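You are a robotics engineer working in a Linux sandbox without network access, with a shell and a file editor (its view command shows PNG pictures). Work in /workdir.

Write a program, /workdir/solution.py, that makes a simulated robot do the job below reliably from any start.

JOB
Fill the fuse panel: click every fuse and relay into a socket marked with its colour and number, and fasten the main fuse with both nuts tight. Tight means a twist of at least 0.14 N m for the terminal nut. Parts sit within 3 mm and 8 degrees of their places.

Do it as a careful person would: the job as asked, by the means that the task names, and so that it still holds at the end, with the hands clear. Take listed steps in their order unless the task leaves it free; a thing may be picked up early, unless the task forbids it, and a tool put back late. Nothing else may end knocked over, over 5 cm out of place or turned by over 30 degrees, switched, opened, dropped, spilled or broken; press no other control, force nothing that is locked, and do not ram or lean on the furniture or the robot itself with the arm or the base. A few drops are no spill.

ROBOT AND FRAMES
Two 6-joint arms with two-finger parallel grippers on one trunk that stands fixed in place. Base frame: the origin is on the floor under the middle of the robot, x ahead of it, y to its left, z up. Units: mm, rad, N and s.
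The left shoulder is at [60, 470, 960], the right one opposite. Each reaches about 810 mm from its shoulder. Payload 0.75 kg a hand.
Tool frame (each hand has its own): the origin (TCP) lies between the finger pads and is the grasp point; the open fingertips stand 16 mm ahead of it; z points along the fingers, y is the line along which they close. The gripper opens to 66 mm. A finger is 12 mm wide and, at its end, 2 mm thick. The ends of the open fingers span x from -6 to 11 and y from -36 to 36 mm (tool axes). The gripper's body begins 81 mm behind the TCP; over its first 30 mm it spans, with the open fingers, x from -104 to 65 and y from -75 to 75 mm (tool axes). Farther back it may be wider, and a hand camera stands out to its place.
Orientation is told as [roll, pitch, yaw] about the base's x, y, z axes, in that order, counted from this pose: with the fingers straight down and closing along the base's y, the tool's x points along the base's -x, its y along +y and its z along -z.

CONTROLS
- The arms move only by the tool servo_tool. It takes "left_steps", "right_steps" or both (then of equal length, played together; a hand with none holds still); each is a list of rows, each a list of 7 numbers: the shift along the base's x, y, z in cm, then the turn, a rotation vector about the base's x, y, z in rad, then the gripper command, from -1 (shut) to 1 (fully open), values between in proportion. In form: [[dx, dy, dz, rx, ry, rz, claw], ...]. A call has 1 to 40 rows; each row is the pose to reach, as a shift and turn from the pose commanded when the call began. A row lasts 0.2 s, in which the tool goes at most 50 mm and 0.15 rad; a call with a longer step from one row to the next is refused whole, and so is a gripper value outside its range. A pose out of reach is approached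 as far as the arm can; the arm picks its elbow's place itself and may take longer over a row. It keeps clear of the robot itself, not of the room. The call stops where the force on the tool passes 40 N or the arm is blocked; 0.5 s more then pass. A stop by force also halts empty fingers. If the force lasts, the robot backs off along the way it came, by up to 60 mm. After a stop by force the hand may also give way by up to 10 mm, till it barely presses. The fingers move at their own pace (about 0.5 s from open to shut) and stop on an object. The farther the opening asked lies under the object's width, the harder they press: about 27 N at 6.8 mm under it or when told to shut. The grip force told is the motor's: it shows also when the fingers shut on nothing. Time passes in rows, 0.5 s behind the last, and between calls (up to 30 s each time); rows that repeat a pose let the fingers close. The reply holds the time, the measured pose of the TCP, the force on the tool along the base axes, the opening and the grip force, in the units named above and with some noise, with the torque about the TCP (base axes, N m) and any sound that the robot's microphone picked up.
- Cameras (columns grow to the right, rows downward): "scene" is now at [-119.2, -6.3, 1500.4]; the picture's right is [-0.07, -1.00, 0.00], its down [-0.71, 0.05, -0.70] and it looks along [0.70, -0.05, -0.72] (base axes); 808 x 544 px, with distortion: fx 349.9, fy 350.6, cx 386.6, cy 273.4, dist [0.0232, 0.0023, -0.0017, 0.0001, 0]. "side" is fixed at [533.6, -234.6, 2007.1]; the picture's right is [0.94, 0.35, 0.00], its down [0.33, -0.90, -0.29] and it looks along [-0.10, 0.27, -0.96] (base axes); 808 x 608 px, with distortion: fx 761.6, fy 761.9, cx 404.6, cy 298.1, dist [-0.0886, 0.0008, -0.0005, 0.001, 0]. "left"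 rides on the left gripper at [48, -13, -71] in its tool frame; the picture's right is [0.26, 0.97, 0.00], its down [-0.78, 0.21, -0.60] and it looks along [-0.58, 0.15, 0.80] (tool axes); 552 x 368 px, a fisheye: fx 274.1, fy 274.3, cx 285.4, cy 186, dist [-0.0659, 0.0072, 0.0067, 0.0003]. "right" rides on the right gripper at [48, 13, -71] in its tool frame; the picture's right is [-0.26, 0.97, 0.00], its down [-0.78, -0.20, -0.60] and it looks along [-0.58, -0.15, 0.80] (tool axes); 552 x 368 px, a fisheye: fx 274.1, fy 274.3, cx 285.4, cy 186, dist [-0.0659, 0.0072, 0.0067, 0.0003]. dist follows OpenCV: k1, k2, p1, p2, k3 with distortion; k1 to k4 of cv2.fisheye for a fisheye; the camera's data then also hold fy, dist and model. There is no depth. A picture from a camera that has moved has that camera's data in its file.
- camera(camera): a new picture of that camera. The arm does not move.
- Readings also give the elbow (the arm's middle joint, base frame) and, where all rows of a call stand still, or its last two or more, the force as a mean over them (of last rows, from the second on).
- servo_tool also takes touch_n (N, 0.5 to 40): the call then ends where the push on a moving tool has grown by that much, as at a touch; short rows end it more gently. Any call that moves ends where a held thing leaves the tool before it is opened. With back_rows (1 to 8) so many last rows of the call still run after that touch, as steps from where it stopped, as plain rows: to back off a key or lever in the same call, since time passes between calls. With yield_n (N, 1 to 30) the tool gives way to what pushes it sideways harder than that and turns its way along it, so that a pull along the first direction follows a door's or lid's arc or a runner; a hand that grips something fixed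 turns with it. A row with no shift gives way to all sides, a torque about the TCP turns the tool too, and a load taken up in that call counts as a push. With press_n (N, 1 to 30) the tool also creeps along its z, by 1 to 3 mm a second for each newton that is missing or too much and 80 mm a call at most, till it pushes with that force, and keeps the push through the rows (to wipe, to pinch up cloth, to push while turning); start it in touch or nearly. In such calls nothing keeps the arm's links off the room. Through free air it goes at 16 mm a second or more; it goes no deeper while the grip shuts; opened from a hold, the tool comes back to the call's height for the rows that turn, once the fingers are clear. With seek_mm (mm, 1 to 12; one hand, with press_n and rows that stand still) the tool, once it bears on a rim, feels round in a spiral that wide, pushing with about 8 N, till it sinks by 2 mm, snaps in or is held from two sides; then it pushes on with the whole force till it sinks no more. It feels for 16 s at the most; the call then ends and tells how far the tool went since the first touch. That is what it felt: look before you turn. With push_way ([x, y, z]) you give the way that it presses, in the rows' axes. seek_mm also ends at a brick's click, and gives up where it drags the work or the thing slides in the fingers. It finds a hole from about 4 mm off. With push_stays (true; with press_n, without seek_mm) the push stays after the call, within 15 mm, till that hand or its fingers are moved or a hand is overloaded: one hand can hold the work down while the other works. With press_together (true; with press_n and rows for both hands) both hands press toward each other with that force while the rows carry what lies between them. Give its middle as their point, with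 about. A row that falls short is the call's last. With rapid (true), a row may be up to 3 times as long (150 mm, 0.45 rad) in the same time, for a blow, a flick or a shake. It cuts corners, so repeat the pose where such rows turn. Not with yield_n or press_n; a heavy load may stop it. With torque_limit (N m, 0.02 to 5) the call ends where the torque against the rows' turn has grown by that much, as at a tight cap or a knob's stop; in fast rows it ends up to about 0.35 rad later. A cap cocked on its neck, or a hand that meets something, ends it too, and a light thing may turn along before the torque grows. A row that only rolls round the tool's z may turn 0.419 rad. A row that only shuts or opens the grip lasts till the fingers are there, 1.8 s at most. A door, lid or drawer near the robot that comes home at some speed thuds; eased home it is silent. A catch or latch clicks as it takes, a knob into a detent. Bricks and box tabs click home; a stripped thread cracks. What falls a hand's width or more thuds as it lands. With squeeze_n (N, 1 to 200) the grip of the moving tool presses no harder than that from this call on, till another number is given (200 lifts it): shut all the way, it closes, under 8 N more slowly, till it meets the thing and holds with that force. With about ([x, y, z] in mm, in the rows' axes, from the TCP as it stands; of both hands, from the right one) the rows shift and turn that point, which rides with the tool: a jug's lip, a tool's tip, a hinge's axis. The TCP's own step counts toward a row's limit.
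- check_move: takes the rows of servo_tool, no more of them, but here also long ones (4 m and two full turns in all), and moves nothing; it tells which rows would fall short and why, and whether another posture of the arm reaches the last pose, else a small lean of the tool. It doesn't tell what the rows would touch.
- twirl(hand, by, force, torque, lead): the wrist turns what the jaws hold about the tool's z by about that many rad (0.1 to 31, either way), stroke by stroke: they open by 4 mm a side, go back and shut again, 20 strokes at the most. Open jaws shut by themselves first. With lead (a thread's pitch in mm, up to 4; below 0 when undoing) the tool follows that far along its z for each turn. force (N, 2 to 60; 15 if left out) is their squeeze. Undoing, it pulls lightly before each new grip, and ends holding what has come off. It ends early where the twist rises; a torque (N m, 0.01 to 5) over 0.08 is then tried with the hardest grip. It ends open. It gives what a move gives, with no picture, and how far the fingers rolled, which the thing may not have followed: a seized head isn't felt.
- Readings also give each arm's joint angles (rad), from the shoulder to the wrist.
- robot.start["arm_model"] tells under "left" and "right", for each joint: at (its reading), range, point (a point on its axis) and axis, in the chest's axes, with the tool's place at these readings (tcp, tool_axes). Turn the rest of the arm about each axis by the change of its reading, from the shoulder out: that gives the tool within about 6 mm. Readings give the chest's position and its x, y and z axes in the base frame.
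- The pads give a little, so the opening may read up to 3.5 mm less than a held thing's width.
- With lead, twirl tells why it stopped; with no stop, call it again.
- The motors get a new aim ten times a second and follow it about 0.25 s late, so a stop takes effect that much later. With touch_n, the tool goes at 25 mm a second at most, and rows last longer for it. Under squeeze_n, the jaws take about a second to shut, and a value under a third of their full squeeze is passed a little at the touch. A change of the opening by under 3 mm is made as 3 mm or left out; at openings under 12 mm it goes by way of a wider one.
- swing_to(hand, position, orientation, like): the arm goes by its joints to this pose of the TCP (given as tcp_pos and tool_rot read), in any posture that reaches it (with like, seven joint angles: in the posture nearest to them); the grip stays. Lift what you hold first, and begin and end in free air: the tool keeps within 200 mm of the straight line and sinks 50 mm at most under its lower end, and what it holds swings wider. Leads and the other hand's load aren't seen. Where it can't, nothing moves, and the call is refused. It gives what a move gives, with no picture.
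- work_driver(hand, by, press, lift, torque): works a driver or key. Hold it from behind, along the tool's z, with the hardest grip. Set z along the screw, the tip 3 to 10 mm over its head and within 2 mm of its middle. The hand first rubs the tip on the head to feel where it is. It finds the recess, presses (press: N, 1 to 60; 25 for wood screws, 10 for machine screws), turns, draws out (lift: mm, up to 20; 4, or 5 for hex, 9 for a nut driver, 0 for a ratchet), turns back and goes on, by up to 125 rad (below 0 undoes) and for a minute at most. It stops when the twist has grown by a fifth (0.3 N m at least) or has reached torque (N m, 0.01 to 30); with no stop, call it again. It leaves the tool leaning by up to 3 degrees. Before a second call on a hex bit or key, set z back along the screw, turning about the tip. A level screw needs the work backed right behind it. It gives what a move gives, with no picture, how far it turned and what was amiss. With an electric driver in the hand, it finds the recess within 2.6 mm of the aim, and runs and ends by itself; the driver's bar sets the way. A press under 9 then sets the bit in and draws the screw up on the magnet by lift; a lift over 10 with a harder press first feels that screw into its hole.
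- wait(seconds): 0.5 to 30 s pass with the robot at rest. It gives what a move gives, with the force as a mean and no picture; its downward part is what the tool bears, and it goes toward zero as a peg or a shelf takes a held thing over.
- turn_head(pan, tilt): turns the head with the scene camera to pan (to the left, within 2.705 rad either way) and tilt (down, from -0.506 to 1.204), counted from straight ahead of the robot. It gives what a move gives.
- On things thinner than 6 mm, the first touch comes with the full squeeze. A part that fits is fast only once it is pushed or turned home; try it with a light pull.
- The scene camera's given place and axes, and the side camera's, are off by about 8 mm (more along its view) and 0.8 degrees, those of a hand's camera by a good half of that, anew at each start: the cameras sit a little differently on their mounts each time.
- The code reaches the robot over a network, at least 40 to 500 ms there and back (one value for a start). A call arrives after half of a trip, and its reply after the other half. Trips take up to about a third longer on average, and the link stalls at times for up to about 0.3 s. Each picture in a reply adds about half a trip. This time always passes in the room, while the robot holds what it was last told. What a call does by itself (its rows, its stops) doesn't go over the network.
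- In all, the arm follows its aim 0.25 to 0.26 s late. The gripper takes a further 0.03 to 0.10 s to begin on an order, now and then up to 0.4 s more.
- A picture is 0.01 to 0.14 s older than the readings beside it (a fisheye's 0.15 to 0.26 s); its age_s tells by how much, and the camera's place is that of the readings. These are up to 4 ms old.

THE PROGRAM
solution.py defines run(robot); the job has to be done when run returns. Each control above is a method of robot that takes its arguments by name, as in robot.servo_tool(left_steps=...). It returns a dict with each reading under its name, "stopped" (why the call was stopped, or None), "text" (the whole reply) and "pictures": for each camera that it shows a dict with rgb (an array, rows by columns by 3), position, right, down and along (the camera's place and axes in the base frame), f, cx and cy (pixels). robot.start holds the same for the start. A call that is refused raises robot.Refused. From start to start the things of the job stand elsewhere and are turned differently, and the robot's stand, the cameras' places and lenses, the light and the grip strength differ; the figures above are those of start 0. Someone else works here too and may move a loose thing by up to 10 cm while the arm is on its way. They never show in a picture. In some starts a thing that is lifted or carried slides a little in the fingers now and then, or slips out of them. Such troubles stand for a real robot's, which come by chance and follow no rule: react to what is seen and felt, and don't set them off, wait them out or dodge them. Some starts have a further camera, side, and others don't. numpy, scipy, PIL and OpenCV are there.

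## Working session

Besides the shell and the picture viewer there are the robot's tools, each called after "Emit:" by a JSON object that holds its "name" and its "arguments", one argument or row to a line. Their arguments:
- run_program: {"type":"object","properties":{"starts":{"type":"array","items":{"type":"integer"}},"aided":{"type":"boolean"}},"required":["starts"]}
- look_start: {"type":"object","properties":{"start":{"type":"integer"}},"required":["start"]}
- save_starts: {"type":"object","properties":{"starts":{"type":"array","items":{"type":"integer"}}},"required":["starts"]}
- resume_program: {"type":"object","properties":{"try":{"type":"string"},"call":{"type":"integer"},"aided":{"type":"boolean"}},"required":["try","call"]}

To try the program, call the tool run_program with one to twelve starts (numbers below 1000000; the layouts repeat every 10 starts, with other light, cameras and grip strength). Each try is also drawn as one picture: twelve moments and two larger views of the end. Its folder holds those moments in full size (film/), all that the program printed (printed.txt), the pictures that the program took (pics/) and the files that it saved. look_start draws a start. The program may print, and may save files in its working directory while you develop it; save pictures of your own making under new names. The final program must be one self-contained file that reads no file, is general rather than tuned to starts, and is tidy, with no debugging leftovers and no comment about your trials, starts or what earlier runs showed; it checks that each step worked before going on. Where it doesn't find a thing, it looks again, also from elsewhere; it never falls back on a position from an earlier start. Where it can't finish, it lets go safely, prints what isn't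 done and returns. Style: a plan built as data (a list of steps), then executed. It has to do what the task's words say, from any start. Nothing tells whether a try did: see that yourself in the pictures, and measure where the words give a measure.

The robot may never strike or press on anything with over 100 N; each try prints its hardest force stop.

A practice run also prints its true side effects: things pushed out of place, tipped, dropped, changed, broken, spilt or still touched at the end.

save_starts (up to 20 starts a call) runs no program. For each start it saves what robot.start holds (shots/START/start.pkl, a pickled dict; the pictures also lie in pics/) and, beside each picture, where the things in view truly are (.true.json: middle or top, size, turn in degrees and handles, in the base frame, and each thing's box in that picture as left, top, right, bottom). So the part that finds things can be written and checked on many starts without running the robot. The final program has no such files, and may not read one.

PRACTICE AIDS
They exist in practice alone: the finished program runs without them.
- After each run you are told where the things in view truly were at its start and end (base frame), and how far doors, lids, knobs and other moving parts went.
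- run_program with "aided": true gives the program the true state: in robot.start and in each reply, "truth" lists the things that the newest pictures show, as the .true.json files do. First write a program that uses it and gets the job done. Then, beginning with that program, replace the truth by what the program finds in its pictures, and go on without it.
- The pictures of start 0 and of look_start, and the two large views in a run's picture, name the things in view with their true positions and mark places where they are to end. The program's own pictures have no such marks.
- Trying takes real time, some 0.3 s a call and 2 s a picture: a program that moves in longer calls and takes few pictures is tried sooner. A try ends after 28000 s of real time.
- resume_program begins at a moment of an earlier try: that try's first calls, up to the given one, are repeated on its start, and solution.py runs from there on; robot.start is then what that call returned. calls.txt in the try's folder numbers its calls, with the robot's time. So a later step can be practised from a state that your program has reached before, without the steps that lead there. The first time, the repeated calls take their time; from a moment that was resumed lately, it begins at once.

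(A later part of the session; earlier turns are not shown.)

```bash
cd /workdir && wc -l src/*.py && cat mk.sh k.py && cat src/m_job.py
```

```text
   119 src/a_geo.py
    95 src/b_model.py
   193 src/c_view.py
   282 src/d_arm.py
    73 src/e_panel.py
   143 src/f_room.py
   353 src/g_plan.py
   343 src/h_look.py
    52 src/i_move.py
   239 src/k_job.py
   212 src/l_hands.py
   244 src/m_job.py
  2348 total
#!/bin/bash
# usage: mk.sh files... -> solution.py
cat "$@" | grep -v '^from \(geo\|kin\|base\) import' > /workdir/solution.py
T_MAX=4200
# ----------------------------------------------------------------------------------------------
# The job: fitting.
# ----------------------------------------------------------------------------------------------

def socket_pose(index):
    kind, middle, _ = SOCKETS[index]
    return shift(*middle, -POCKET[kind])


class Wrench:
    """A hand that turns a nut on its stud: it grips, swings round the stud, opens and swings back."""

    def __init__(self, eyes, nut):
        self.eyes, self.nut = eyes, nut
        self.arm, self.G, self.azimuths, self.opening = plan_strokes(eyes.room, eyes.arms, nut)
        # For either end of a stroke: the robot's base as the picture there has it, and what makes up for the arm's lag.
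        self.bases, self.leads = [], np.zeros((2, 3))

    def tools(self):
        return [shift(self.nut.home[:3, 3]) @ pose(rz(azimuth)) @ self.G for azimuth in self.azimuths]

    def on_stud(self, view):
        """Whether the picture bears the nut out; if not, it is looked for, and counts as loose unless it is there."""
        nut, home = self.nut, self.nut.home
        if self.eyes.track(nut, [view], 0.3, 0.36):
            return True
        nut.home = None
        self.eyes.find(nut, home[:3, 3])
        if norm((nut.T - home)[:2, 3]) > 3 or nut.T[2, 2] < 0.95:
            raise Trouble("the nut is not on its stud")
        nut.home = shift(*home[:2, 3], nut.T[2, 3])
        return False

    def engage(self):
        arm = self.arm
        for _ in range(3):
            view = self.eyes.approach(arm, above(self.tools()[0], 15), self.opening)
            if self.on_stud(view) and descend(arm, self.tools()[0])[2] < 4:
                self.bases = [arm.local @ inv(arm.base)] * 2
                return
        raise Trouble("the fingers do not get down to the nut")

    def measure(self, end):
        """Takes the panel's place and the nut's height from a picture at one end of the stroke."""
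        arm, nut, view = self.arm, self.nut, self.eyes.look(self.arm)
        self.bases[end] = arm.local @ inv(arm.base) if view.placed else self.bases[0]
        T, fit = fit_part("nut", nut.home, [view], self.eyes.room.solids(nut), nut.home, NUT_DOUBT)
        if fit.support > 0.42 and view.placed:
            nut.T = nut.home = above(nut.home, 0.75 * (T - nut.home)[2, 3])
        elif fit.support <= 0.42 and not view.placed:
            raise Trouble("the panel has moved under the hand")

    def swing(self, end):
        """Goes round the stud to one end of the stroke; returns the twist about the stud that is read there."""
        arm, path = self.arm, []
        for share, T in zip(np.linspace(0, 1, len(self.azimuths)), self.tools()[::2 * end - 1]):
            arm.local = blend(self.bases[1 - end], self.bases[end], share) @ arm.base
            path.append(arm.joints_for(shift(share * self.leads[end]) @ T))
        arm.follow(path, 26)
        return np.dot(arm.reply[arm.side + "_moment"], arm.read[:3, 2]) / arm.read[2, 2]

    def correct(self, end):
        """Learns from where a swing with open fingers has ended; a hand on the nut tells nothing of its lag."""
        self.leads[end] = np.clip(self.leads[end] - 0.6 * miss(self.arm, self.tools()[-end]), -5, 5)

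    def stroke(self, gripping, looking):
        """One clockwise swing; returns the twist at its end."""
        arm = self.arm
        if gripping:
            arm.grip(0)
            if not 15 < arm.opening < 26:
                raise Trouble(f"the fingers closed to {arm.opening:.0f} mm on the nut")
        felt = self.swing(1)
        if gripping:
            arm.grip(self.opening)
        if looking:
            self.measure(1)
        if not gripping:
            self.correct(1)
        return felt

    def swing_back(self, looking):
        self.swing(0)
        if looking:
            self.measure(0)
        self.correct(0)

    def tighten(self):
        """Turns the nut till it goes no lower and the fingers slip on it; returns the twist that it then bears."""
        self.engage()
        idle, seated = [], []
        sink = abs(self.azimuths[-1] - self.azimuths[0]) / (2 * np.pi)
        for count in range(int((self.nut.home[2, 3] - NUT_SEAT + 2) / sink) + 20):
            gripping, looking = count > 2, count < 3 or count % 2 == 0
            felt, height = self.stroke(gripping, looking), self.nut.home[2, 3] - NUT_SEAT
            if not gripping or height > 1.5:
                idle.append(felt)
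            elif height < 0.7:
                seated.append(felt)
            self.swing_back(looking)
            if len(seated) > 5 and (borne := np.median(seated[-5:]) - np.median(idle)) > TIGHT:
                self.arm.glide(above(self.arm.tool, 25), 8)
                return borne
        raise Trouble("the nut does not come tight")


class Job(Hands):
    desperate = False                       # whether a part may be slid without knowing that it will help

    def fit_one(self, kind, colour, goal, finish):
        """Brings the handiest loose part of a kind and colour into a place."""
        goals = alike(kind, goal)
        loose = [part for part in self.room.parts if (part.kind, part.colour) == (kind, colour) and part.home is None]
        if len(loose) > 1:
            loose.sort(key=lambda part: 2000 if part.T is None else min(1000, route(self.room, self.arms, part, goals)[1]))
        self.bring(loose[0], goals, finish, self.desperate)

    def offer(self, part, goal, height):
        """Lowers the part to this height over its goal; a little to either side, if that has failed before."""
        arm = part.arm
        offset = DITHER[part.tries % len(DITHER)] * unit(np.cross(arm.tool[:3, 1], EZ))
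        part.tries, arm.clicked = part.tries + 1, False
        arm.glide(shift(offset + height * EZ) @ goal @ inv(part.H), 4)

    def press(self, part, goal, force, seek=None):
        """Pushes the part down, feeling for the hole or else holding it upright; returns its height over the goal."""
        arm = part.arm
        if seek:
            arm.seek(force, seek)
        else:
            arm.bear_down(shift((part.T - goal)[:3, 3] * (1, 1, 0)) @ goal @ inv(part.H), force)
        arm.anchor()
        part.T = arm.tool @ part.H
        return part.T[2, 3] - goal[2, 3]

    def lift_off(self, part, goal, height):
        """Draws a part that has not gone in straight up again, and sees how the pushing has left it in the fingers."""
        arm = part.arm
        arm.glide(above(arm.tool, height + goal[2, 3] - (arm.tool @ part.H)[2, 3]), 5)
        self.gauge(part, 0.25)

    def click_in(self, part, goal):
        entry = POCKET[part.kind] + PINS[part.kind]
        contact = POCKET[part.kind] if part.kind == "cartridge" else PINS[part.kind]
        if not self.hover(part, goal, entry + 5):
            return False
        self.offer(part, goal, contact - 1)
        for force, seek in ((20, 3), (26, None), (32, None)):
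            height = self.press(part, goal, force, seek)
            if part.arm.clicked and height < 6:
                self.release(part)
                part.T = part.home = goal
                return True
            if height > contact - 4.5:
                break
        self.lift_off(part, goal, entry + 8)
        return False

    def plug(self, index):
        self.fit_one(SOCKETS[index][0], self.room.labels[index], socket_pose(index), self.click_in)

    def lower_onto_studs(self, part, goal):
        """Lowers the main fuse or a nut over the studs and lets go once it has slid down them."""
        contact = STUD_TOP - goal[2, 3] - (2 if part.kind == "main" else 0)
        if not self.hover(part, goal, contact + 7):
            return False
        self.offer(part, goal, contact - 1)
        for _ in range(2):
            height = self.press(part, goal, 8 if part.kind == "main" else 5, 2.5)
            self.gauge(part)
            if norm((part.T - goal)[:2, 3]) > 2.7:
                break
            if height < 3 and (part.T - goal)[2, 3] < 3.5:
                self.release(part)
                part.T = part.home = goal
                return True
        self.lift_off(part, goal, contact + 10)
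        return False

    def mount(self):
        self.fit_one("main", "black", MAIN_HOME, self.lower_onto_studs)

    def nut_on(self, stud):
        return next((part for part in self.room.parts if part.kind == "nut" and part.home is not None
                     and norm(part.home[:2, 3] - STUDS[stud]) < 5), None)

    def fasten(self, stud):
        if self.nut_on(stud) is None:
            self.fit_one("nut", "brass", shift(*STUDS[stud], NUT_START), self.lower_onto_studs)
        twist_felt = Wrench(self, self.nut_on(stud)).tighten()
        print(f"Nut {stud + 1} is down, and holds against {twist_felt:.2f} N m.")

    def clear_away(self):
        self.empty_hands()
        if self.busy:
            self.withdraw(self.busy)
        self.busy = None


# The job as stages: whether the later ones depend on it, and its steps as (text, action, arguments).
PLAN = [
    (True, [("find the panel", Job.find_panel)]),
    (True, [(f"calibrate the {side} arm", Job.calibrate, side) for side in ("left", "right")]),
    (True, [("read the labels", Job.read_labels)]),
    (True, [("find the parts", Job.find_parts)]),
    (False, [(f"click a {SOCKETS[index][0]} into socket {index + 1}", Job.plug, index)
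             for index in (*range(7, -1, -1), *range(16, 12, -1), *range(12, 7, -1))]),
    (True, [("put the main fuse on its studs", Job.mount)]),
    (False, [(f"fasten nut {stud + 1}", Job.fasten, stud) for stud in (0, 1)]),
]
LAST_STEP = ("clear the hands away", Job.clear_away)


def attempt(job, step):
    """Runs one step; returns None if it worked, else what went wrong, with the hands empty and clear."""
    _, action, *arguments = step
    try:
        action(job, *arguments)
        return None
    except Exception as trouble:
        for remedy in (job.back_off, job.empty_hands) if job.busy else ():
                remedy()
        return str(trouble)


def work_through(job, steps):
    """Tries the steps in turn, and those that fail again after the others; returns what is left, with the reasons."""
    undone = dict.fromkeys(steps)
    for turn in range(3):
        job.desperate = turn > 0
        undone = {step: reason for step in undone if (reason := attempt(job, step))}
    return undone


def run(robot):
    job, undone, blocked = Job(robot), {}, False
    for vital, steps in PLAN:
        left = dict.fromkeys(steps, "an earlier step is missing") if blocked else work_through(job, steps)
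        blocked = blocked or (vital and bool(left))
        undone |= left
    undone |= work_through(job, [LAST_STEP])
    for (text, *_), reason in undone.items():
        print(f"Not done: {text} ({reason}).")
```

```bash
cd /workdir && cat src/g_plan.py
```

```text
# ----------------------------------------------------------------------------------------------
# The things on the bench, and ways to get a part from where it is to where it belongs.
# ----------------------------------------------------------------------------------------------

class Part:
    def __init__(self, kind, colour, T=None):
        self.kind, self.colour, self.T = kind, colour, T
        self.level = True                   # it rests flat on its support
        self.arm, self.H, self.width = None, None, None     # the arm that holds it, its pose in that hand, the grip
        self.home = None                    # its pose once it is fitted
        self.tries = 0                      # how often it has been offered to its place in the present grip
        self.slips = []                     # the hand's axes in tries to slide it that left it where it was
        self.elusive = False                # it is there, but shows badly from close by
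        self.phantoms = []                  # places where it was thought to be, and a close look did not find it

    @property
    def name(self):
        return f"{self.colour} {self.kind}"

    @property
    def middle(self):
        return apply(self.T, SOLIDS[self.kind][0].T[:3, 3])

    def hold(self, allowance=1.5):
        return Hold(self.arm, [inv(self.H)], self.width, allowance=allowance)

    def solids(self):
        return [] if self.T is None else [solid.at(self.T) for solid in SOLIDS[self.kind]]

    def points(self, step):
        """Points along its edges, in its own frame."""
        return np.concatenate([solid.points(step) for solid in SOLIDS[self.kind]])


class Room:
    def __init__(self):
        self.parts = []
        self.bench = Solid((-600, -900, -90), (900, 900, BENCH))
        self.panel = Solid((-83, -124, BENCH), (83, 124, 0))
        self.skirt = Solid((-86, -127, BENCH), (86, 127, -20))
        self.area = Solid((-140, -333, -90), (200, 480, 400))       # the free part of the bench
        self.holders, self.labels = [], []
        self.blocked = []                   # places where a part could not be put down
        self.studs = [Solid((x - r, y - r, 0), (x + r, y + r, top), True)
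                      for x, y in STUDS for r, top in ((3, STUD_TOP), (9, COLLAR_TOP))]
        self.unseen = 40.0                  # how high things may stand that have not been looked at

    def supports(self):
        return [self.bench, self.panel, *self.holders]

    def solids(self, but=None):
        parts = [solid for part in self.parts if part is not but for solid in part.solids()]
        return self.supports() + [self.skirt] + self.studs + parts

    def vacant(self, p, but):
        return all(part.solids()[0].distance(p) > 2.5 for part in self.parts if part is not but and part.T is not None)

    def height(self, P):
        """Height of the bench, panel or holder under these points."""
        z = np.full(np.shape(P)[:-1], BENCH)
        for solid in self.supports()[1:]:
            inside = (np.abs(solid.local(P)[..., :2]) < solid.half[:2]).all(-1)
            z = np.where(inside, solid.T[2, 3] + solid.half[2], z)
        return z

    def gaps(self, P, but=None, most=14.0):
        """Distance of each point from the nearest thing, up to `most`."""
        flat = P.reshape(-1, 3)
        ahead = self.area.half[0] + 5 - (flat - self.area.T[:3, 3]) @ self.area.T[:3, 0]
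        gap = np.minimum(most, ahead + np.maximum(flat[:, 2] - 250, 0))
        low = np.flatnonzero(flat[:, 2] < 36 + most)
        Q, near = np.ascontiguousarray(flat[low].T), np.full(len(low), most)
        for solid in self.solids(but):
            span = np.abs(solid.T[:3, :3]) @ solid.half + most
            close = np.flatnonzero(np.abs(Q[1] - solid.T[1, 3]) < span[1])
            close = close[(np.abs(Q[0, close] - solid.T[0, 3]) < span[0]) & (Q[2, close] < solid.T[2, 3] + span[2])]
            near[close] = np.minimum(near[close], solid.distance(Q[:, close].T))
        gap[low] = np.minimum(gap[low], near)
        return gap.reshape(P.shape[:-1])

    def spare(self, arm, tools, opening, but=None):
        """For each pose, the room that the fingers and the gripper's body have beyond a safe margin."""
        points = hand_points(arm, opening)
        margin = np.interp(-points[:, 2], (-16, -5, 27, 45), (0, 2, 4, 7.5))
        spare = self.gaps(apply_each(tools, points), but, 20.0) - margin
        return spare[:, points[:, 2] > -30].min(1), spare[:, points[:, 2] <= -30].min(1)

    def crowding(self, arm, tools, opening, but=None, allowance=0.0):
        """What the nearness of other things costs the gripper in each pose; infinite where it has too little room."""
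        fingers, body = self.spare(arm, tools, opening, but)
        fingers, body = fingers + allowance, body + 2 * allowance
        cost = 1.5 * np.exp(-np.abs(fingers) / 1.5) + 2 * np.exp(-np.abs(body) / 4)
        return np.where(np.minimum(fingers, body) > 0, cost, np.inf)


def skewed(axis, about, angle):
    return rot(np.multiply(about, np.radians(angle))) @ axis


# Ways to pinch each kind: closing axis, width, middle between the fingertips, extra cost.
PINCHES = {
    "blade": [(EX, 29, (0, 0, 14), 0), (EY, 9, (0, 0, 15), 0), (EX, 29, (0, 0, 6), 0.8), (EX, 29, (0, 0, 18), 1)]
    + [(EZ, 34, (x, 0, 5), 2.5) for x in (-8, -5, 5, 8)],
    "cartridge": [(EX, 15, (0, 0, 21), 0), (EY, 12, (0, 0, 21), 0), (EZ, 28, (0, 0, 14), 1)],
    "relay": [(EX, 26, (0, 0, 15), 0), (EY, 22, (0, 0, 15), 0)]
    + [(skewed(EX, EZ, a), 34, (0, 0, 15), 6) for a in (-40.2, 40.2)],
    "main": [(EY, 17, (0, 0, 8), 0), (EX, 25, (0, 0, 10), 0.5)],
    "nut": [(EX, 20, (0, 0, 12), 0)],
}
SYMMETRY = {"blade": 2, "cartridge": 2, "relay": 2, "main": 2, "nut": 24}
# Ways to rest, the usual one first: the part's axes, and the degrees after which a turn looks the same.
UPRIGHT, ON_FACE, ON_SIDE, ON_HEAD = np.eye(3), rx(np.pi / 2), ry(np.pi / 2), rx(np.pi)
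FACES = {"blade": [(ON_FACE, 360), (ON_SIDE, 360), (ON_HEAD, 180)],
         "cartridge": [(UPRIGHT, 180), (ON_FACE, 360), (ON_SIDE, 360), (ON_HEAD, 180)],
         "relay": [(UPRIGHT, 180), (ON_FACE, 360), (ON_SIDE, 360), (ON_HEAD, 180)],
         "main": [(UPRIGHT, 180), (ON_FACE, 360), (ON_HEAD, 180)],
         "nut": [(UPRIGHT, 1), (ON_FACE, 360), (ON_HEAD, 1)]}
APPROACH_GAP, RELEASE_GAP = 5.0, 3.5
LEG_COST, TOO_TIGHT, HOPELESS = 2.5, 12.0, 20.0


class Hold:
    """One arm and the tool poses, in a part's frame, in which it may pinch the part across one width."""

    def __init__(self, arm, G, width, cost=0.0, allowance=0.0):
        self.arm, self.G, self.width, self.cost, self.allowance = arm, np.asarray(G), width, cost, allowance

    def crowding(self, room, part, tools):
        return room.crowding(self.arm, tools, self.width + 2 * APPROACH_GAP, part, self.allowance)

    def options(self, places):
        """For each pose of the part and grasp that are within the arm's reach: both indices, the tool's pose and a cost."""
        tilts, rises = (places[:, 2, :3] @ self.G[:, :3, k].T for k in (1, 2))
        i, j = np.nonzero((np.abs(tilts) < 0.35) & (rises < 0.04 * self.allowance - 0.55))
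        tools = places[i] @ self.G[j]
        near = norm(self.arm.kin.wrist(self.arm.base @ tools), axis=1) < MAX_REACH + 12
        i, j, tools = i[near], j[near], tools[near]
        slack = np.minimum(self.arm.slack(tools), self.arm.slack(shift(0, 0, 25) @ tools) + 4) if len(i) else i
        slack = slack + 3 * self.allowance
        lean = np.arccos(np.clip(-tools[:, 2, 2], -1, 1))
        camera_low = np.maximum(0, 0.3 - tools[:, 2, 0])
        cost = self.cost + 3 * np.exp(-slack / 12) + lean ** 2 + 8 * tools[:, 2, 1] ** 2 + 0.4 * camera_low
        return [a[slack > 0] for a in (i, j, tools, cost)]


@functools.cache
def holds_of(arm, kind):
    holds = []
    for axis, width, middle, cost in PINCHES[kind]:
        back = unit(np.cross(axis, EY if abs(axis[1]) < 0.5 else EX))
        G = []
        for angle, side in itertools.product(np.radians(np.arange(0, 360, 3)), (-1, 1)):
            z = -rot(axis * angle) @ back
            R = np.c_[np.cross(side * axis, z), side * axis, z]
            G.append(pose(R, middle - R @ (FINGERTIP - (2.5 if kind == "nut" else 0.5) * EZ)))
        holds.append(Hold(arm, G, width, cost))
    return holds


def alike(kind, T):
    """All poses in which the part looks and fits the same."""
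    return [T @ pose(rz(2 * np.pi * k / SYMMETRY[kind])) for k in range(SYMMETRY[kind])]


def resting(kind, R, x, y, z):
    """The pose with these axes in which the part rests on a surface at height z, its body's middle over (x, y)."""
    points = np.concatenate([solid.points(50) for solid in SOLIDS[kind]]) @ R.T
    middle = R @ SOLIDS[kind][0].T[:3, 3]
    return pose(R, (x - middle[0], y - middle[1], z - points[:, 2].min()))


def stops_for(room, part, faces):
    """Poses in which a part can be put down for a new grip: before the panel, between its sockets, on the block."""
    sites = [(x, y, z) for x, z in ((-109, BENCH), (-71.5, 0), (-16.5, 0), (30.5, 0)) for y in range(-105, 106, 30)]
    for holder in room.holders:
        if np.allclose(2 * holder.half[:2], HOLDERS[0][0]):
            sites += list(apply(holder.T, ground((-48, 8, 64), (-25, 0, 25), holder.half[2]).reshape(-1, 3)))
    if part.H is not None:
        faces = faces + [face @ rz(np.pi) for face in faces if abs(face[2, 2]) < 0.9]
    turned = np.array([resting(part.kind, rz(yaw) @ face, 0, 0, 0)
                       for face in faces for yaw in np.radians(range(0, 360, 15))])
    sites = [site for site in sites if all(norm((site - place)[:2]) > 35 for place in room.blocked[-3:])]
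    stops = np.concatenate([shift(site) @ turned for site in sites])
    P = apply_each(stops, part.points(8))
    gap = np.full(len(stops), np.inf)
    for solid in room.solids(part)[1:]:
        near = (P[..., 2].min(1) < solid.points(99)[:, 2].max() - 1) & (solid.distance(stops[:, :3, 3]) < 50)
        gap[near] = np.minimum(gap[near], solid.distance(P[near]).min(1))
    return stops[(gap > 4) & (room.area.distance(P).max(1) < -15)]


class Leg:
    """One carry: the arm takes the part from `source` to `target` with the tool at G in the part's frame."""

    def __init__(self, hold, G, source, target, last):
        self.arm, self.width, self.G, self.source, self.target, self.last = hold.arm, hold.width, G, source, target, last


def cheapest(room, part, holds, places, sources, goals, most):
    """The cheapest chain of legs from one of the first places to one of the last ones, and its cost.

    A step is one grasp in one place. The room round the gripper is only checked for the steps that matter."""
    steps = []
    for k, hold in enumerate(holds):
        i, j, tools, cost = hold.options(places)
        near_edge = (i >= sources) & (np.abs(places[i, 0, 3] + 90) < 32) & (np.abs(places[i, 1, 3]) < 130)
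        steps.append([i, 0 * i + k, 256 * k + j, tools, cost + 0.6 * near_edge])
    place, owner, grasp, tools, cost = (np.concatenate(column) for column in zip(*steps))
    unchecked = np.ones(len(cost), bool)

    def least(index, values, size):
        out = np.full(size, np.inf)
        np.minimum.at(out, index, values)
        return out

    def spread(reached, in_hand=False):
        """Costs of standing in each place, and of holding each grasp, after no, one, two... legs."""
        stands, holding = [np.where(reached, 0.0, np.inf)], []
        for leg in range(most):
            holding.append(least(grasp, stands[-1][place] + cost, 256 * len(holds)))
            if in_hand and leg == 0:
                holding[0][0] = 0.0
            stands.append(least(place, holding[-1][grasp] + cost + LEG_COST, len(places)))
        return stands, holding

    index = np.arange(len(places))
    while True:
        (before, held), (after, holding) = spread(index < sources, part.H is not None), spread(index >= len(places) - goals)
        after, holding = np.minimum.accumulate(after), np.minimum.accumulate(holding)
        totals = [stand[len(places) - goals:].min() for stand in before]
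        if np.isinf(min(totals)):
            return None, np.inf
        through = cost + LEG_COST + np.min(
            [before[n][place] + holding[most - 1 - n][grasp] for n in range(most)]
            + [held[n][grasp] + after[most - 1 - n][place] for n in range(most)], 0)
        if not (unchecked & (through < min(totals) + 1e-6)).any():
            break
        due = np.flatnonzero(unchecked & np.isfinite(through))
        due = due[np.argsort(through[due])[:600]]
        for k in set(owner[due]):
            some = due[owner[due] == k]
            cost[some] += holds[k].crowding(room, part, tools[some])
        unchecked[due] = False
    legs, count = [], int(np.argmin(totals))
    here = len(places) - goals + before[count][len(places) - goals:].argmin()
    for n in reversed(range(count)):
        put = np.where(place == here, held[n][grasp] + cost, np.inf).argmin()
        take = np.where(grasp == grasp[put], before[n][place] + cost, np.inf).argmin()
        hold = holds[owner[put]]
        legs.insert(0, Leg(hold, hold.G[grasp[put] % 256], places[place[take]], places[here], n == count - 1))
        here = place[take]
    return legs, min(totals)


def route(room, arms, part, goals):
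    """Legs that bring a part, resting or in a hand, into one of the goal poses; and their cost."""
    holds = [hold for arm in arms for hold in holds_of(arm, part.kind)]
    sources = alike(part.kind, part.T)
    if part.H is not None:
        holds, sources = [part.hold()] + holds, []
    best = cheapest(room, part, holds, np.array(sources + goals), len(sources), len(goals), 1)
    faces = [face for face, _ in FACES[part.kind][:-1]]
    for count, most, good in ((1, 3, 8.0), (len(faces), 4, np.inf)):
        if best[1] >= good:
            places = np.array(sources + list(stops_for(room, part, faces[:count])) + goals)
            best = cheapest(room, part, holds, places, len(sources), len(goals), most)
    return best


def drag_effort(room, arm, part, tools, opening):
    """What it costs in reach and room to bear on a part's top in these poses; over TOO_TIGHT it cannot be done."""
    slack, spare = arm.slack(tools), np.full(len(tools), -20.0)
    near = slack > -8
    if near.any():
        spare[near] = np.minimum(*room.spare(arm, shift(0, 0, -1.5) @ tools[near], opening, part))
    return 1.5 * np.exp(-np.abs(slack) / 5) + 6 * np.maximum(0, -slack) + 3 * np.exp(-spare / 2.5)


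def fingertip_poses(room, arm, part, opening):
    """The handiest poses with a fingertip on the part's top, unlike those that have failed; and their own costs."""
    body, random = part.solids()[0], np.random.default_rng(len(part.slips))
    up = np.abs(body.T[2, :3]).argmax()
    top = body.half * np.eye(3)[up] * np.sign(body.T[2, up])
    spans = np.r_[(body.half - 4) * (top == 0), 0.6, 0.4, np.pi]
    toward, corners = heading(arm.shoulder - part.middle), tip_corners(opening)
    X = random.uniform(-1, 1, (3000, 6))
    for spread in (0.15, 0.1, 0.05, None):
        *spots, swing, lean, roll = (X * spans).T
        spots = np.transpose(spots)
        R = Rotation.from_euler("ZYZ", np.c_[toward + swing + np.pi, -0.7 - lean, roll]).as_matrix() @ DOWN
        tips = corners @ np.swapaxes(R, 1, 2)
        tools = poses(R, apply(body.T, top + spots) - tips[np.arange(len(R)), tips[..., 2].argmin(1)])
        costs = norm(spots, axis=1) / 5 + R[:, 2, 2]
        costs += sum(4 * np.exp(-3 * norm(R - slip, axis=(1, 2))) for slip in part.slips)
        best = np.argsort(costs + drag_effort(room, arm, part, tools, opening))[:15]
        if spread:
            X = np.clip(np.r_[X[best], np.repeat(X[best], 30, 0) + spread * random.normal(size=(450, 6))], -1, 1)
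    return tools[best], costs[best]


def pinch_effort(room, arm, part, move):
    """The mean cost of pinching a part that has been slid by `move`, give or take a little; far off it is hopeless."""
    end = apply(move, part.middle)
    errors = [error for s in (-1, 1) for error in (shift(6 * s, 0, 0), shift(0, 6 * s, 0), pose(rz(0.14 * s)))]
    places = np.array([shift(end) @ error @ shift(-part.middle) @ part.T for error in errors])
    least = np.full(len(places), HOPELESS + norm(arm.shoulder - end) / 20)
    for hold in holds_of(arm, part.kind):
        i, _, tools, cost = hold.options(places)
        np.minimum.at(least, i, cost + hold.crowding(room, part, tools))
    return least.mean()


def plan_drag(room, arm, part, opening):
    """For a part that no grasp gets at: a cost, the pose with a fingertip on its top, and where to slide it."""
    P, obstacles, best = apply(part.T, part.points(5)), room.solids(part)[1:], (np.inf, None, None, opening)
    tools, costs = fingertip_poses(room, arm, part, opening)
    gap = min(2.0, min(solid.distance(P).min() for solid in obstacles) - 0.5)
    for angle in np.radians(range(0, 360, 8)):
        way, efforts = rz(angle) @ EX, []
        for length in range(0, 241, 10):
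            move = shift(length * way)
            efforts.append(drag_effort(room, arm, part, move @ tools, opening))
            worst = np.max(efforts, 0)
            totals = np.where(worst < TOO_TIGHT, (worst + costs) / 3 + np.sum(efforts, 0) / 15 + length / 60, np.inf)
            if (totals.min() >= best[0]
                    or room.area.distance(apply(move, part.middle)) > max(-30, room.area.distance(part.middle))
                    or min(solid.distance(P + length * way).min() for solid in obstacles) < gap):
                break
            if length:
                total = totals.min() + pinch_effort(room, arm, part, move)
                best = min(best, (total, tools[totals.argmin()], length * way, opening), key=first)
    return best


def plan_strokes(room, arms, nut):
    """How to turn a nut on its stud: the arm, the grasp, the azimuths of one clockwise stroke, and the opening."""
    best = (np.inf,)
    angles, down = np.arange(1.2, -1.21, -0.1), shift(*nut.T[:2, 3], NUT_SEAT)
    for arm, lean, low, opening in itertools.product(arms, np.arange(0.4, 0.9, 0.07), (True, False), (31, 28)):
        R, azimuths = leaning(0, lean, low), angles + heading(arm.shoulder - down[:3, 3])
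        G = pose(R, (0, 0, 12.5) - R @ (FINGERTIP - 2 * EZ))
        tools = np.array([down @ pose(rz(azimuth)) @ G for azimuth in azimuths])
        slack = arm.slack(tools)
        cost = np.where(slack > 3, np.exp(-np.abs(slack) / 12), np.inf) + room.crowding(arm, tools, opening, nut)
        for count in range(7, 17):
            worst = np.lib.stride_tricks.sliding_window_view(cost, count).max(1)
            total = worst.min() + 60 / count + 2 * lean + 0.5 * (opening < 31)
            best = min(best, (total, arm, G, azimuths[worst.argmin():][:count], opening), key=first)
    if np.isinf(best[0]):
        raise Trouble("there is no room to turn the nut")
    return best[1:]
```

```bash
cd /workdir && cat src/l_hands.py src/i_move.py
```

```text
# ----------------------------------------------------------------------------------------------
# The job: handling.
# ----------------------------------------------------------------------------------------------

DITHER = (0.0, 0.0, 2.0, -2.0, 4.0, -4.0)   # where a part is offered from try to try, across the grip


def above(T, height):
    return shift(0, 0, height) @ T


def miss(arm, T):
    """Where the fingertips are, counted from where they are in the pose T."""
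    return apply(arm.tool, FINGERTIP) - apply(T, FINGERTIP)


def descend(arm, T):
    """Goes down to a pose, and once more if the fingertips have stayed above it; returns their miss."""
    arm.glide(T, 5)
    if miss(arm, T)[2] > 1.5:
        arm.glide(above(T, -1), 3)
    return miss(arm, T)


def apart(part, A, B):
    """The farthest that a corner of the part is moved from one pose to the other."""
    return norm(apply(A, part.points(99)) - apply(B, part.points(99)), axis=1).max()


class Hands(Eyes):
    """Picks parts up, puts them down and takes them to their places."""

    def roomy_opening(self, arm, T, part, width, least):
        """The widest handy opening for which the fingers have room round the part."""
        for gap in (9, 7, 5):
            if np.isfinite(self.room.crowding(arm, T[None], width + 2 * gap + 4, part)[0]):
                return width + 2 * gap
        return width + 2 * least

    def sight(self, arm, part, scale):
        """Measures a resting part from where the hand is; returns the picture, or None if the part lies otherwise."""
        view, before, place = self.look(arm), part.T, part.middle
        if (self.track(part, [view], scale, 0.3 if part.elusive else 0.55)
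                or detect(part, [view], self.room, SURE, thorough=False, near=place)):
            part.T = min(alike(part.kind, part.T), key=lambda T: apart(part, before, T))
            return view if apart(part, before, part.T) < 5 * scale + 2 else None
        self.find(part, place)
        part.elusive = norm(part.middle - place) < 4
        part.phantoms.append(place)
        return None

    def pick(self, part, leg):
        """Pinches the part and lifts it, unless a close look shows that the grasp has to be chosen anew."""
        arm, part.T = leg.arm, leg.source
        opening = self.roomy_opening(arm, part.T @ leg.G, part, leg.width, APPROACH_GAP)
        self.use(arm)
        travel(arm, self.room, above(part.T @ leg.G, 30), min(FULL_OPENING, opening + 12))
        if not self.sight(arm, part, 1.0):
            return
        arm.glide(above(part.T @ leg.G, 14), 10, opening)
        view = self.sight(arm, part, 0.4)
        if not view:
            return
        if norm(descend(arm, part.T @ leg.G)) > 4:
            raise Trouble(f"the fingers do not get down to the {part.name}")
        arm.grip(0)
        if abs(arm.opening + 1.2 - leg.width) > 3.5:
            felt = arm.opening
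            arm.grip(opening)
            raise Trouble(f"the fingers closed to {felt:.0f} mm on the {part.name}")
        H = inv(arm.tool) @ part.T
        H = pose(rot(np.cross((H @ leg.G)[:3, 1], EY)), FINGERTIP) @ shift(-FINGERTIP) @ H
        part.H = shift(0, -apply(H @ leg.G, FINGERTIP)[1], 0) @ H
        part.arm, part.width, arm.load = arm, leg.width, part
        part.tries, part.phantoms, part.elusive = 0, [], False
        arm.glide(above(arm.tool, 28), 6)
        self.gauge(part, 0.15 if view.placed else 0.45)

    def gauge(self, part, trust=0.15):
        """Measures how a part sits in the hand, allowing for a slide in the fingers; returns the picture."""
        arm = part.arm
        if arm.opening < part.width / 2:
            raise Trouble(f"the {part.name} has left the fingers")
        view, solids = self.look(arm), self.room.solids(part)
        view.hidden = view.bare
        T, fit = fit_held(part, view, solids, trust)
        if fit.support > 0.4:
            if part.kind == "cartridge" and upside_down(part, T, [view], solids):
                T = overturned(part, T)
            part.T, part.H = T, inv(view.tool) @ T
        return view

    def hover(self, part, target, height, allowance=2.5):
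        """Holds the part so high over a pose and measures it there; False if its grip no longer suits that pose."""
        arm = part.arm
        for again in (False, True):
            travel(arm, self.room, above(target @ inv(part.H), height + 12))
            arm.glide(above(target @ inv(part.H), height), 8)
            if not self.gauge(part).misplaced or again:
                break
            self.recheck_panel(arm)
        tool = target @ inv(part.H)
        room_left = np.isfinite(self.room.crowding(arm, tool[None], part.width + 6, part, allowance)[0])
        return room_left and arm.slack(tool) > -3 * allowance

    def release(self, part):
        arm, part.T = part.arm, part.arm.tool @ part.H
        arm.load = part.arm = part.H = None
        arm.grip(self.roomy_opening(arm, arm.tool, part, part.width, RELEASE_GAP))
        arm.glide(above(arm.tool, 28), 8)

    def put_down(self, part, target, allowance=2.5):
        arm = part.arm
        if self.hover(part, target, 8 + allowance, allowance):
            if descend(arm, above(target @ inv(part.H), -0.7))[2] > 2.7 + allowance:
                self.room.blocked.append(target[:3, 3])
                raise Trouble(f"something is in the way under the {part.name}")
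            self.release(part)
            part.T, part.level = shift((part.T - target)[:3, 3] * (1, 1, 0)) @ target, True

    def set_aside(self, part):
        """Puts a held part down in any free place, with as much room for the fingers as its grip allows."""
        faces = [face for face, _ in FACES[part.kind]]
        for some, allowance in ((faces[:1], 1.5), (faces[:1], 4), (faces, 4), (faces, 7), ([part.T[:3, :3]], 12)):
            stops = stops_for(self.room, part, some)
            legs, _ = cheapest(self.room, part, [part.hold(allowance)], stops, 0, len(stops), 1)
            if legs:
                return self.put_down(part, legs[0].target, allowance + 2)
        raise Trouble(f"there is no place to put the {part.name} down")

    def drag(self, part, desperate):
        """Slides a part that cannot be pinched where it lies, with a fingertip on its top, for as long as it follows."""
        arm = min(self.arms, key=lambda arm: norm(arm.shoulder - part.middle))
        cost, tool, way, opening = min((plan_drag(self.room, arm, part, width) for width in (12, FULL_OPENING)), key=first)
        if cost > (1000 if desperate else HOPELESS) or len(part.slips) % 5 == 4:
            part.slips = part.slips[:3]
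            raise OutOfReach(f"the fingers cannot get at the {part.name}")
        G = inv(part.T) @ tool
        self.use(arm)
        travel(arm, self.room, above(tool, 20), opening)
        if not self.sight(arm, part, 1.0):
            return
        tool, place = part.T @ G, part.middle
        arm.glide(above(tool, -1), 4)
        arm.bear_down(tool, 4)
        arm.push = arm.push + 3 * arm.base[:3, :3] @ unit(way)
        for share in np.linspace(0, 1, int(norm(way) / 15) + 2)[1:]:
            start = arm.tool
            arm.follow([arm.joints_for(shift(share * way) @ tool)], 5)
            part.T = shift(miss(arm, start) * (1, 1, 0)) @ part.T
            if (not self.track(part, [self.look(arm)], 1.2, 0.35)
                    or part.solids()[0].distance(apply(arm.tool, tip_corners(opening))).min() > 3):
                break
        arm.anchor()
        arm.glide(above(arm.tool, 22), 6)
        self.find(part, part.middle, closely=False)
        part.slips = part.slips + [tool[:3, :3]] if norm(part.middle - place) < 10 else []

    def back_off(self):
        """After a mishap: clears the hand, and looks for its part if that has been lost."""
        arm, part = self.busy, self.busy.load
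        arm.anchor()
        place = apply(arm.tool, FINGERTIP)
        lost = part is not None and arm.opening < part.width / 2
        if lost:
            arm.load = part.arm = part.H = None
        elif part is None and arm.claw == -1:
            arm.grip(arm.opening + 2 * RELEASE_GAP)
        arm.glide(raised(arm, above(arm.tool, 22), FINGERTIP[None], 15), 6)
        if lost:
            self.find(part, place)

    def bring(self, part, goals, finish, desperate):
        """Takes a part, leg by leg, till `finish` has left it in one of the goal poses."""
        reason, surveyed = f"no way was found for the {part.name}", False
        for _ in range(30):
            if part.T is None:
                self.find(part, (0, 0))
            try:
                legs, _ = route(self.room, self.arms, part, goals)
                if legs is None and part.H is not None:
                    self.set_aside(part)
                elif legs is None and not surveyed:
                    surveyed = True
                    self.find(part, part.middle, closely=False)
                elif legs is None:
                    self.drag(part, desperate)
                elif part.H is None:
                    self.pick(part, legs[0])
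                elif not legs[0].last:
                    self.put_down(part, legs[0].target)
                elif finish(part, legs[0].target):
                    return
                elif part.tries >= 2 * len(DITHER) or (part.tries >= len(DITHER) and part.kind != "nut"):
                    self.set_aside(part)
            except OutOfReach:
                raise
            except Trouble as trouble:
                reason = str(trouble)
                self.back_off()
        raise Trouble(reason)

    def empty_hands(self):
        for arm, _ in itertools.product(self.arms, range(4)):
            part = arm.load
            if part:
                try:
                    self.set_aside(part)
                except Trouble:
                    self.back_off()


# ----------------------------------------------------------------------------------------------
# Getting about over the bench, and places to look from.
# ----------------------------------------------------------------------------------------------

def raised(arm, T, points, floor):
    """The pose lifted till these points of the hand are above `floor`, and drawn in as far as the reach demands."""
    lifted = shift(0, 0, max(0.0, floor - apply(T, points)[:, 2].min())) @ T
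    inward = unit((arm.shoulder - T[:3, 3]) * (1, 1, 0))
    tries = np.array([shift(inward * d) @ lifted for d in range(0, 80, 2)])
    return tries[np.argmax(np.minimum(arm.slack(tries), min(0.0, arm.slack(T))))]


def travel(arm, room, T, opening=None):
    """Goes up, across by the joints and down to a pose, no higher than the things on the way demand."""
    arm.local, load = np.eye(4), arm.load
    points = np.concatenate([hand_points(arm, width) for width in (arm.opening, opening or arm.opening)])
    if load:
        points = np.r_[points, apply(load.H, load.points(6))]
    for floor in (room.unseen + 14, 28, 40, 55, 80, 120):
        A, B = (raised(arm, end, points, max(floor, room.unseen + 14)) for end in (arm.tool, T))
        across = arm.arc(arm.joints_for(A), arm.joints_for(B))
        P = apply_each(np.array([arm.tool_at(q) for q in across]), points)
        if room.gaps(P, load).min() > 12 and P[..., 2].min() > room.unseen + 6:
            break
    arm.learn(arm.follow(arm.line(arm.tool, A) + across + arm.line(B, T), 28 if load else 38, opening))


def vantages(arm, room, target, distance):
    """Tool poses that put the target in the clear half of the hand camera's picture, and what each costs."""
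    toward, ray = heading(arm.shoulder - target), unit(arm.mount[:3, 2] + (0.25, 0, 0.1))
    R = np.array([leaning(toward + swing, lean, low) for swing in np.arange(-1.2, 1.3, 0.3)
                  for lean in np.arange(0.05, 1.2, 0.15) for low in (True, False)])
    scales = np.array([1.0, 1.2, 1.5, 1.9])
    T = np.concatenate([poses(R, target - R @ (arm.mount[:3, 3] + distance * scale * ray)) for scale in scales])
    cost = np.repeat(2 * np.log(scales), len(R)) + 4 * (1 + (T[:, :3, :3] @ ray)[:, 2])
    P = apply_each(T, hand_points(arm, FULL_OPENING))
    free = (P[..., 2].min(1) > room.unseen + 15) & (room.gaps(P, most=21).min(1) > 20)
    ok = free & (arm.slack(T) > 8) & (np.abs(arm.joints_for(T)[:, 3]) < 2)
    return T[ok], cost[ok]


def vantage(arm, room, target, distance, unlike=()):
    """A handy pose to look at the target from, its camera away from the given places if that can be."""
    T, cost = vantages(arm, room, np.asarray(target, float), distance)
    if not len(T):
        return None, np.inf
    cost = cost + 0.12 * np.abs(arm.joints_for(T) - arm.q).max(1)
    for eye in unlike:
        cost = cost + 2 * np.exp(-norm((T @ arm.mount)[:, :3, 3] - eye, axis=1) / 50)
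    return T[cost.argmin()], cost.min()
```

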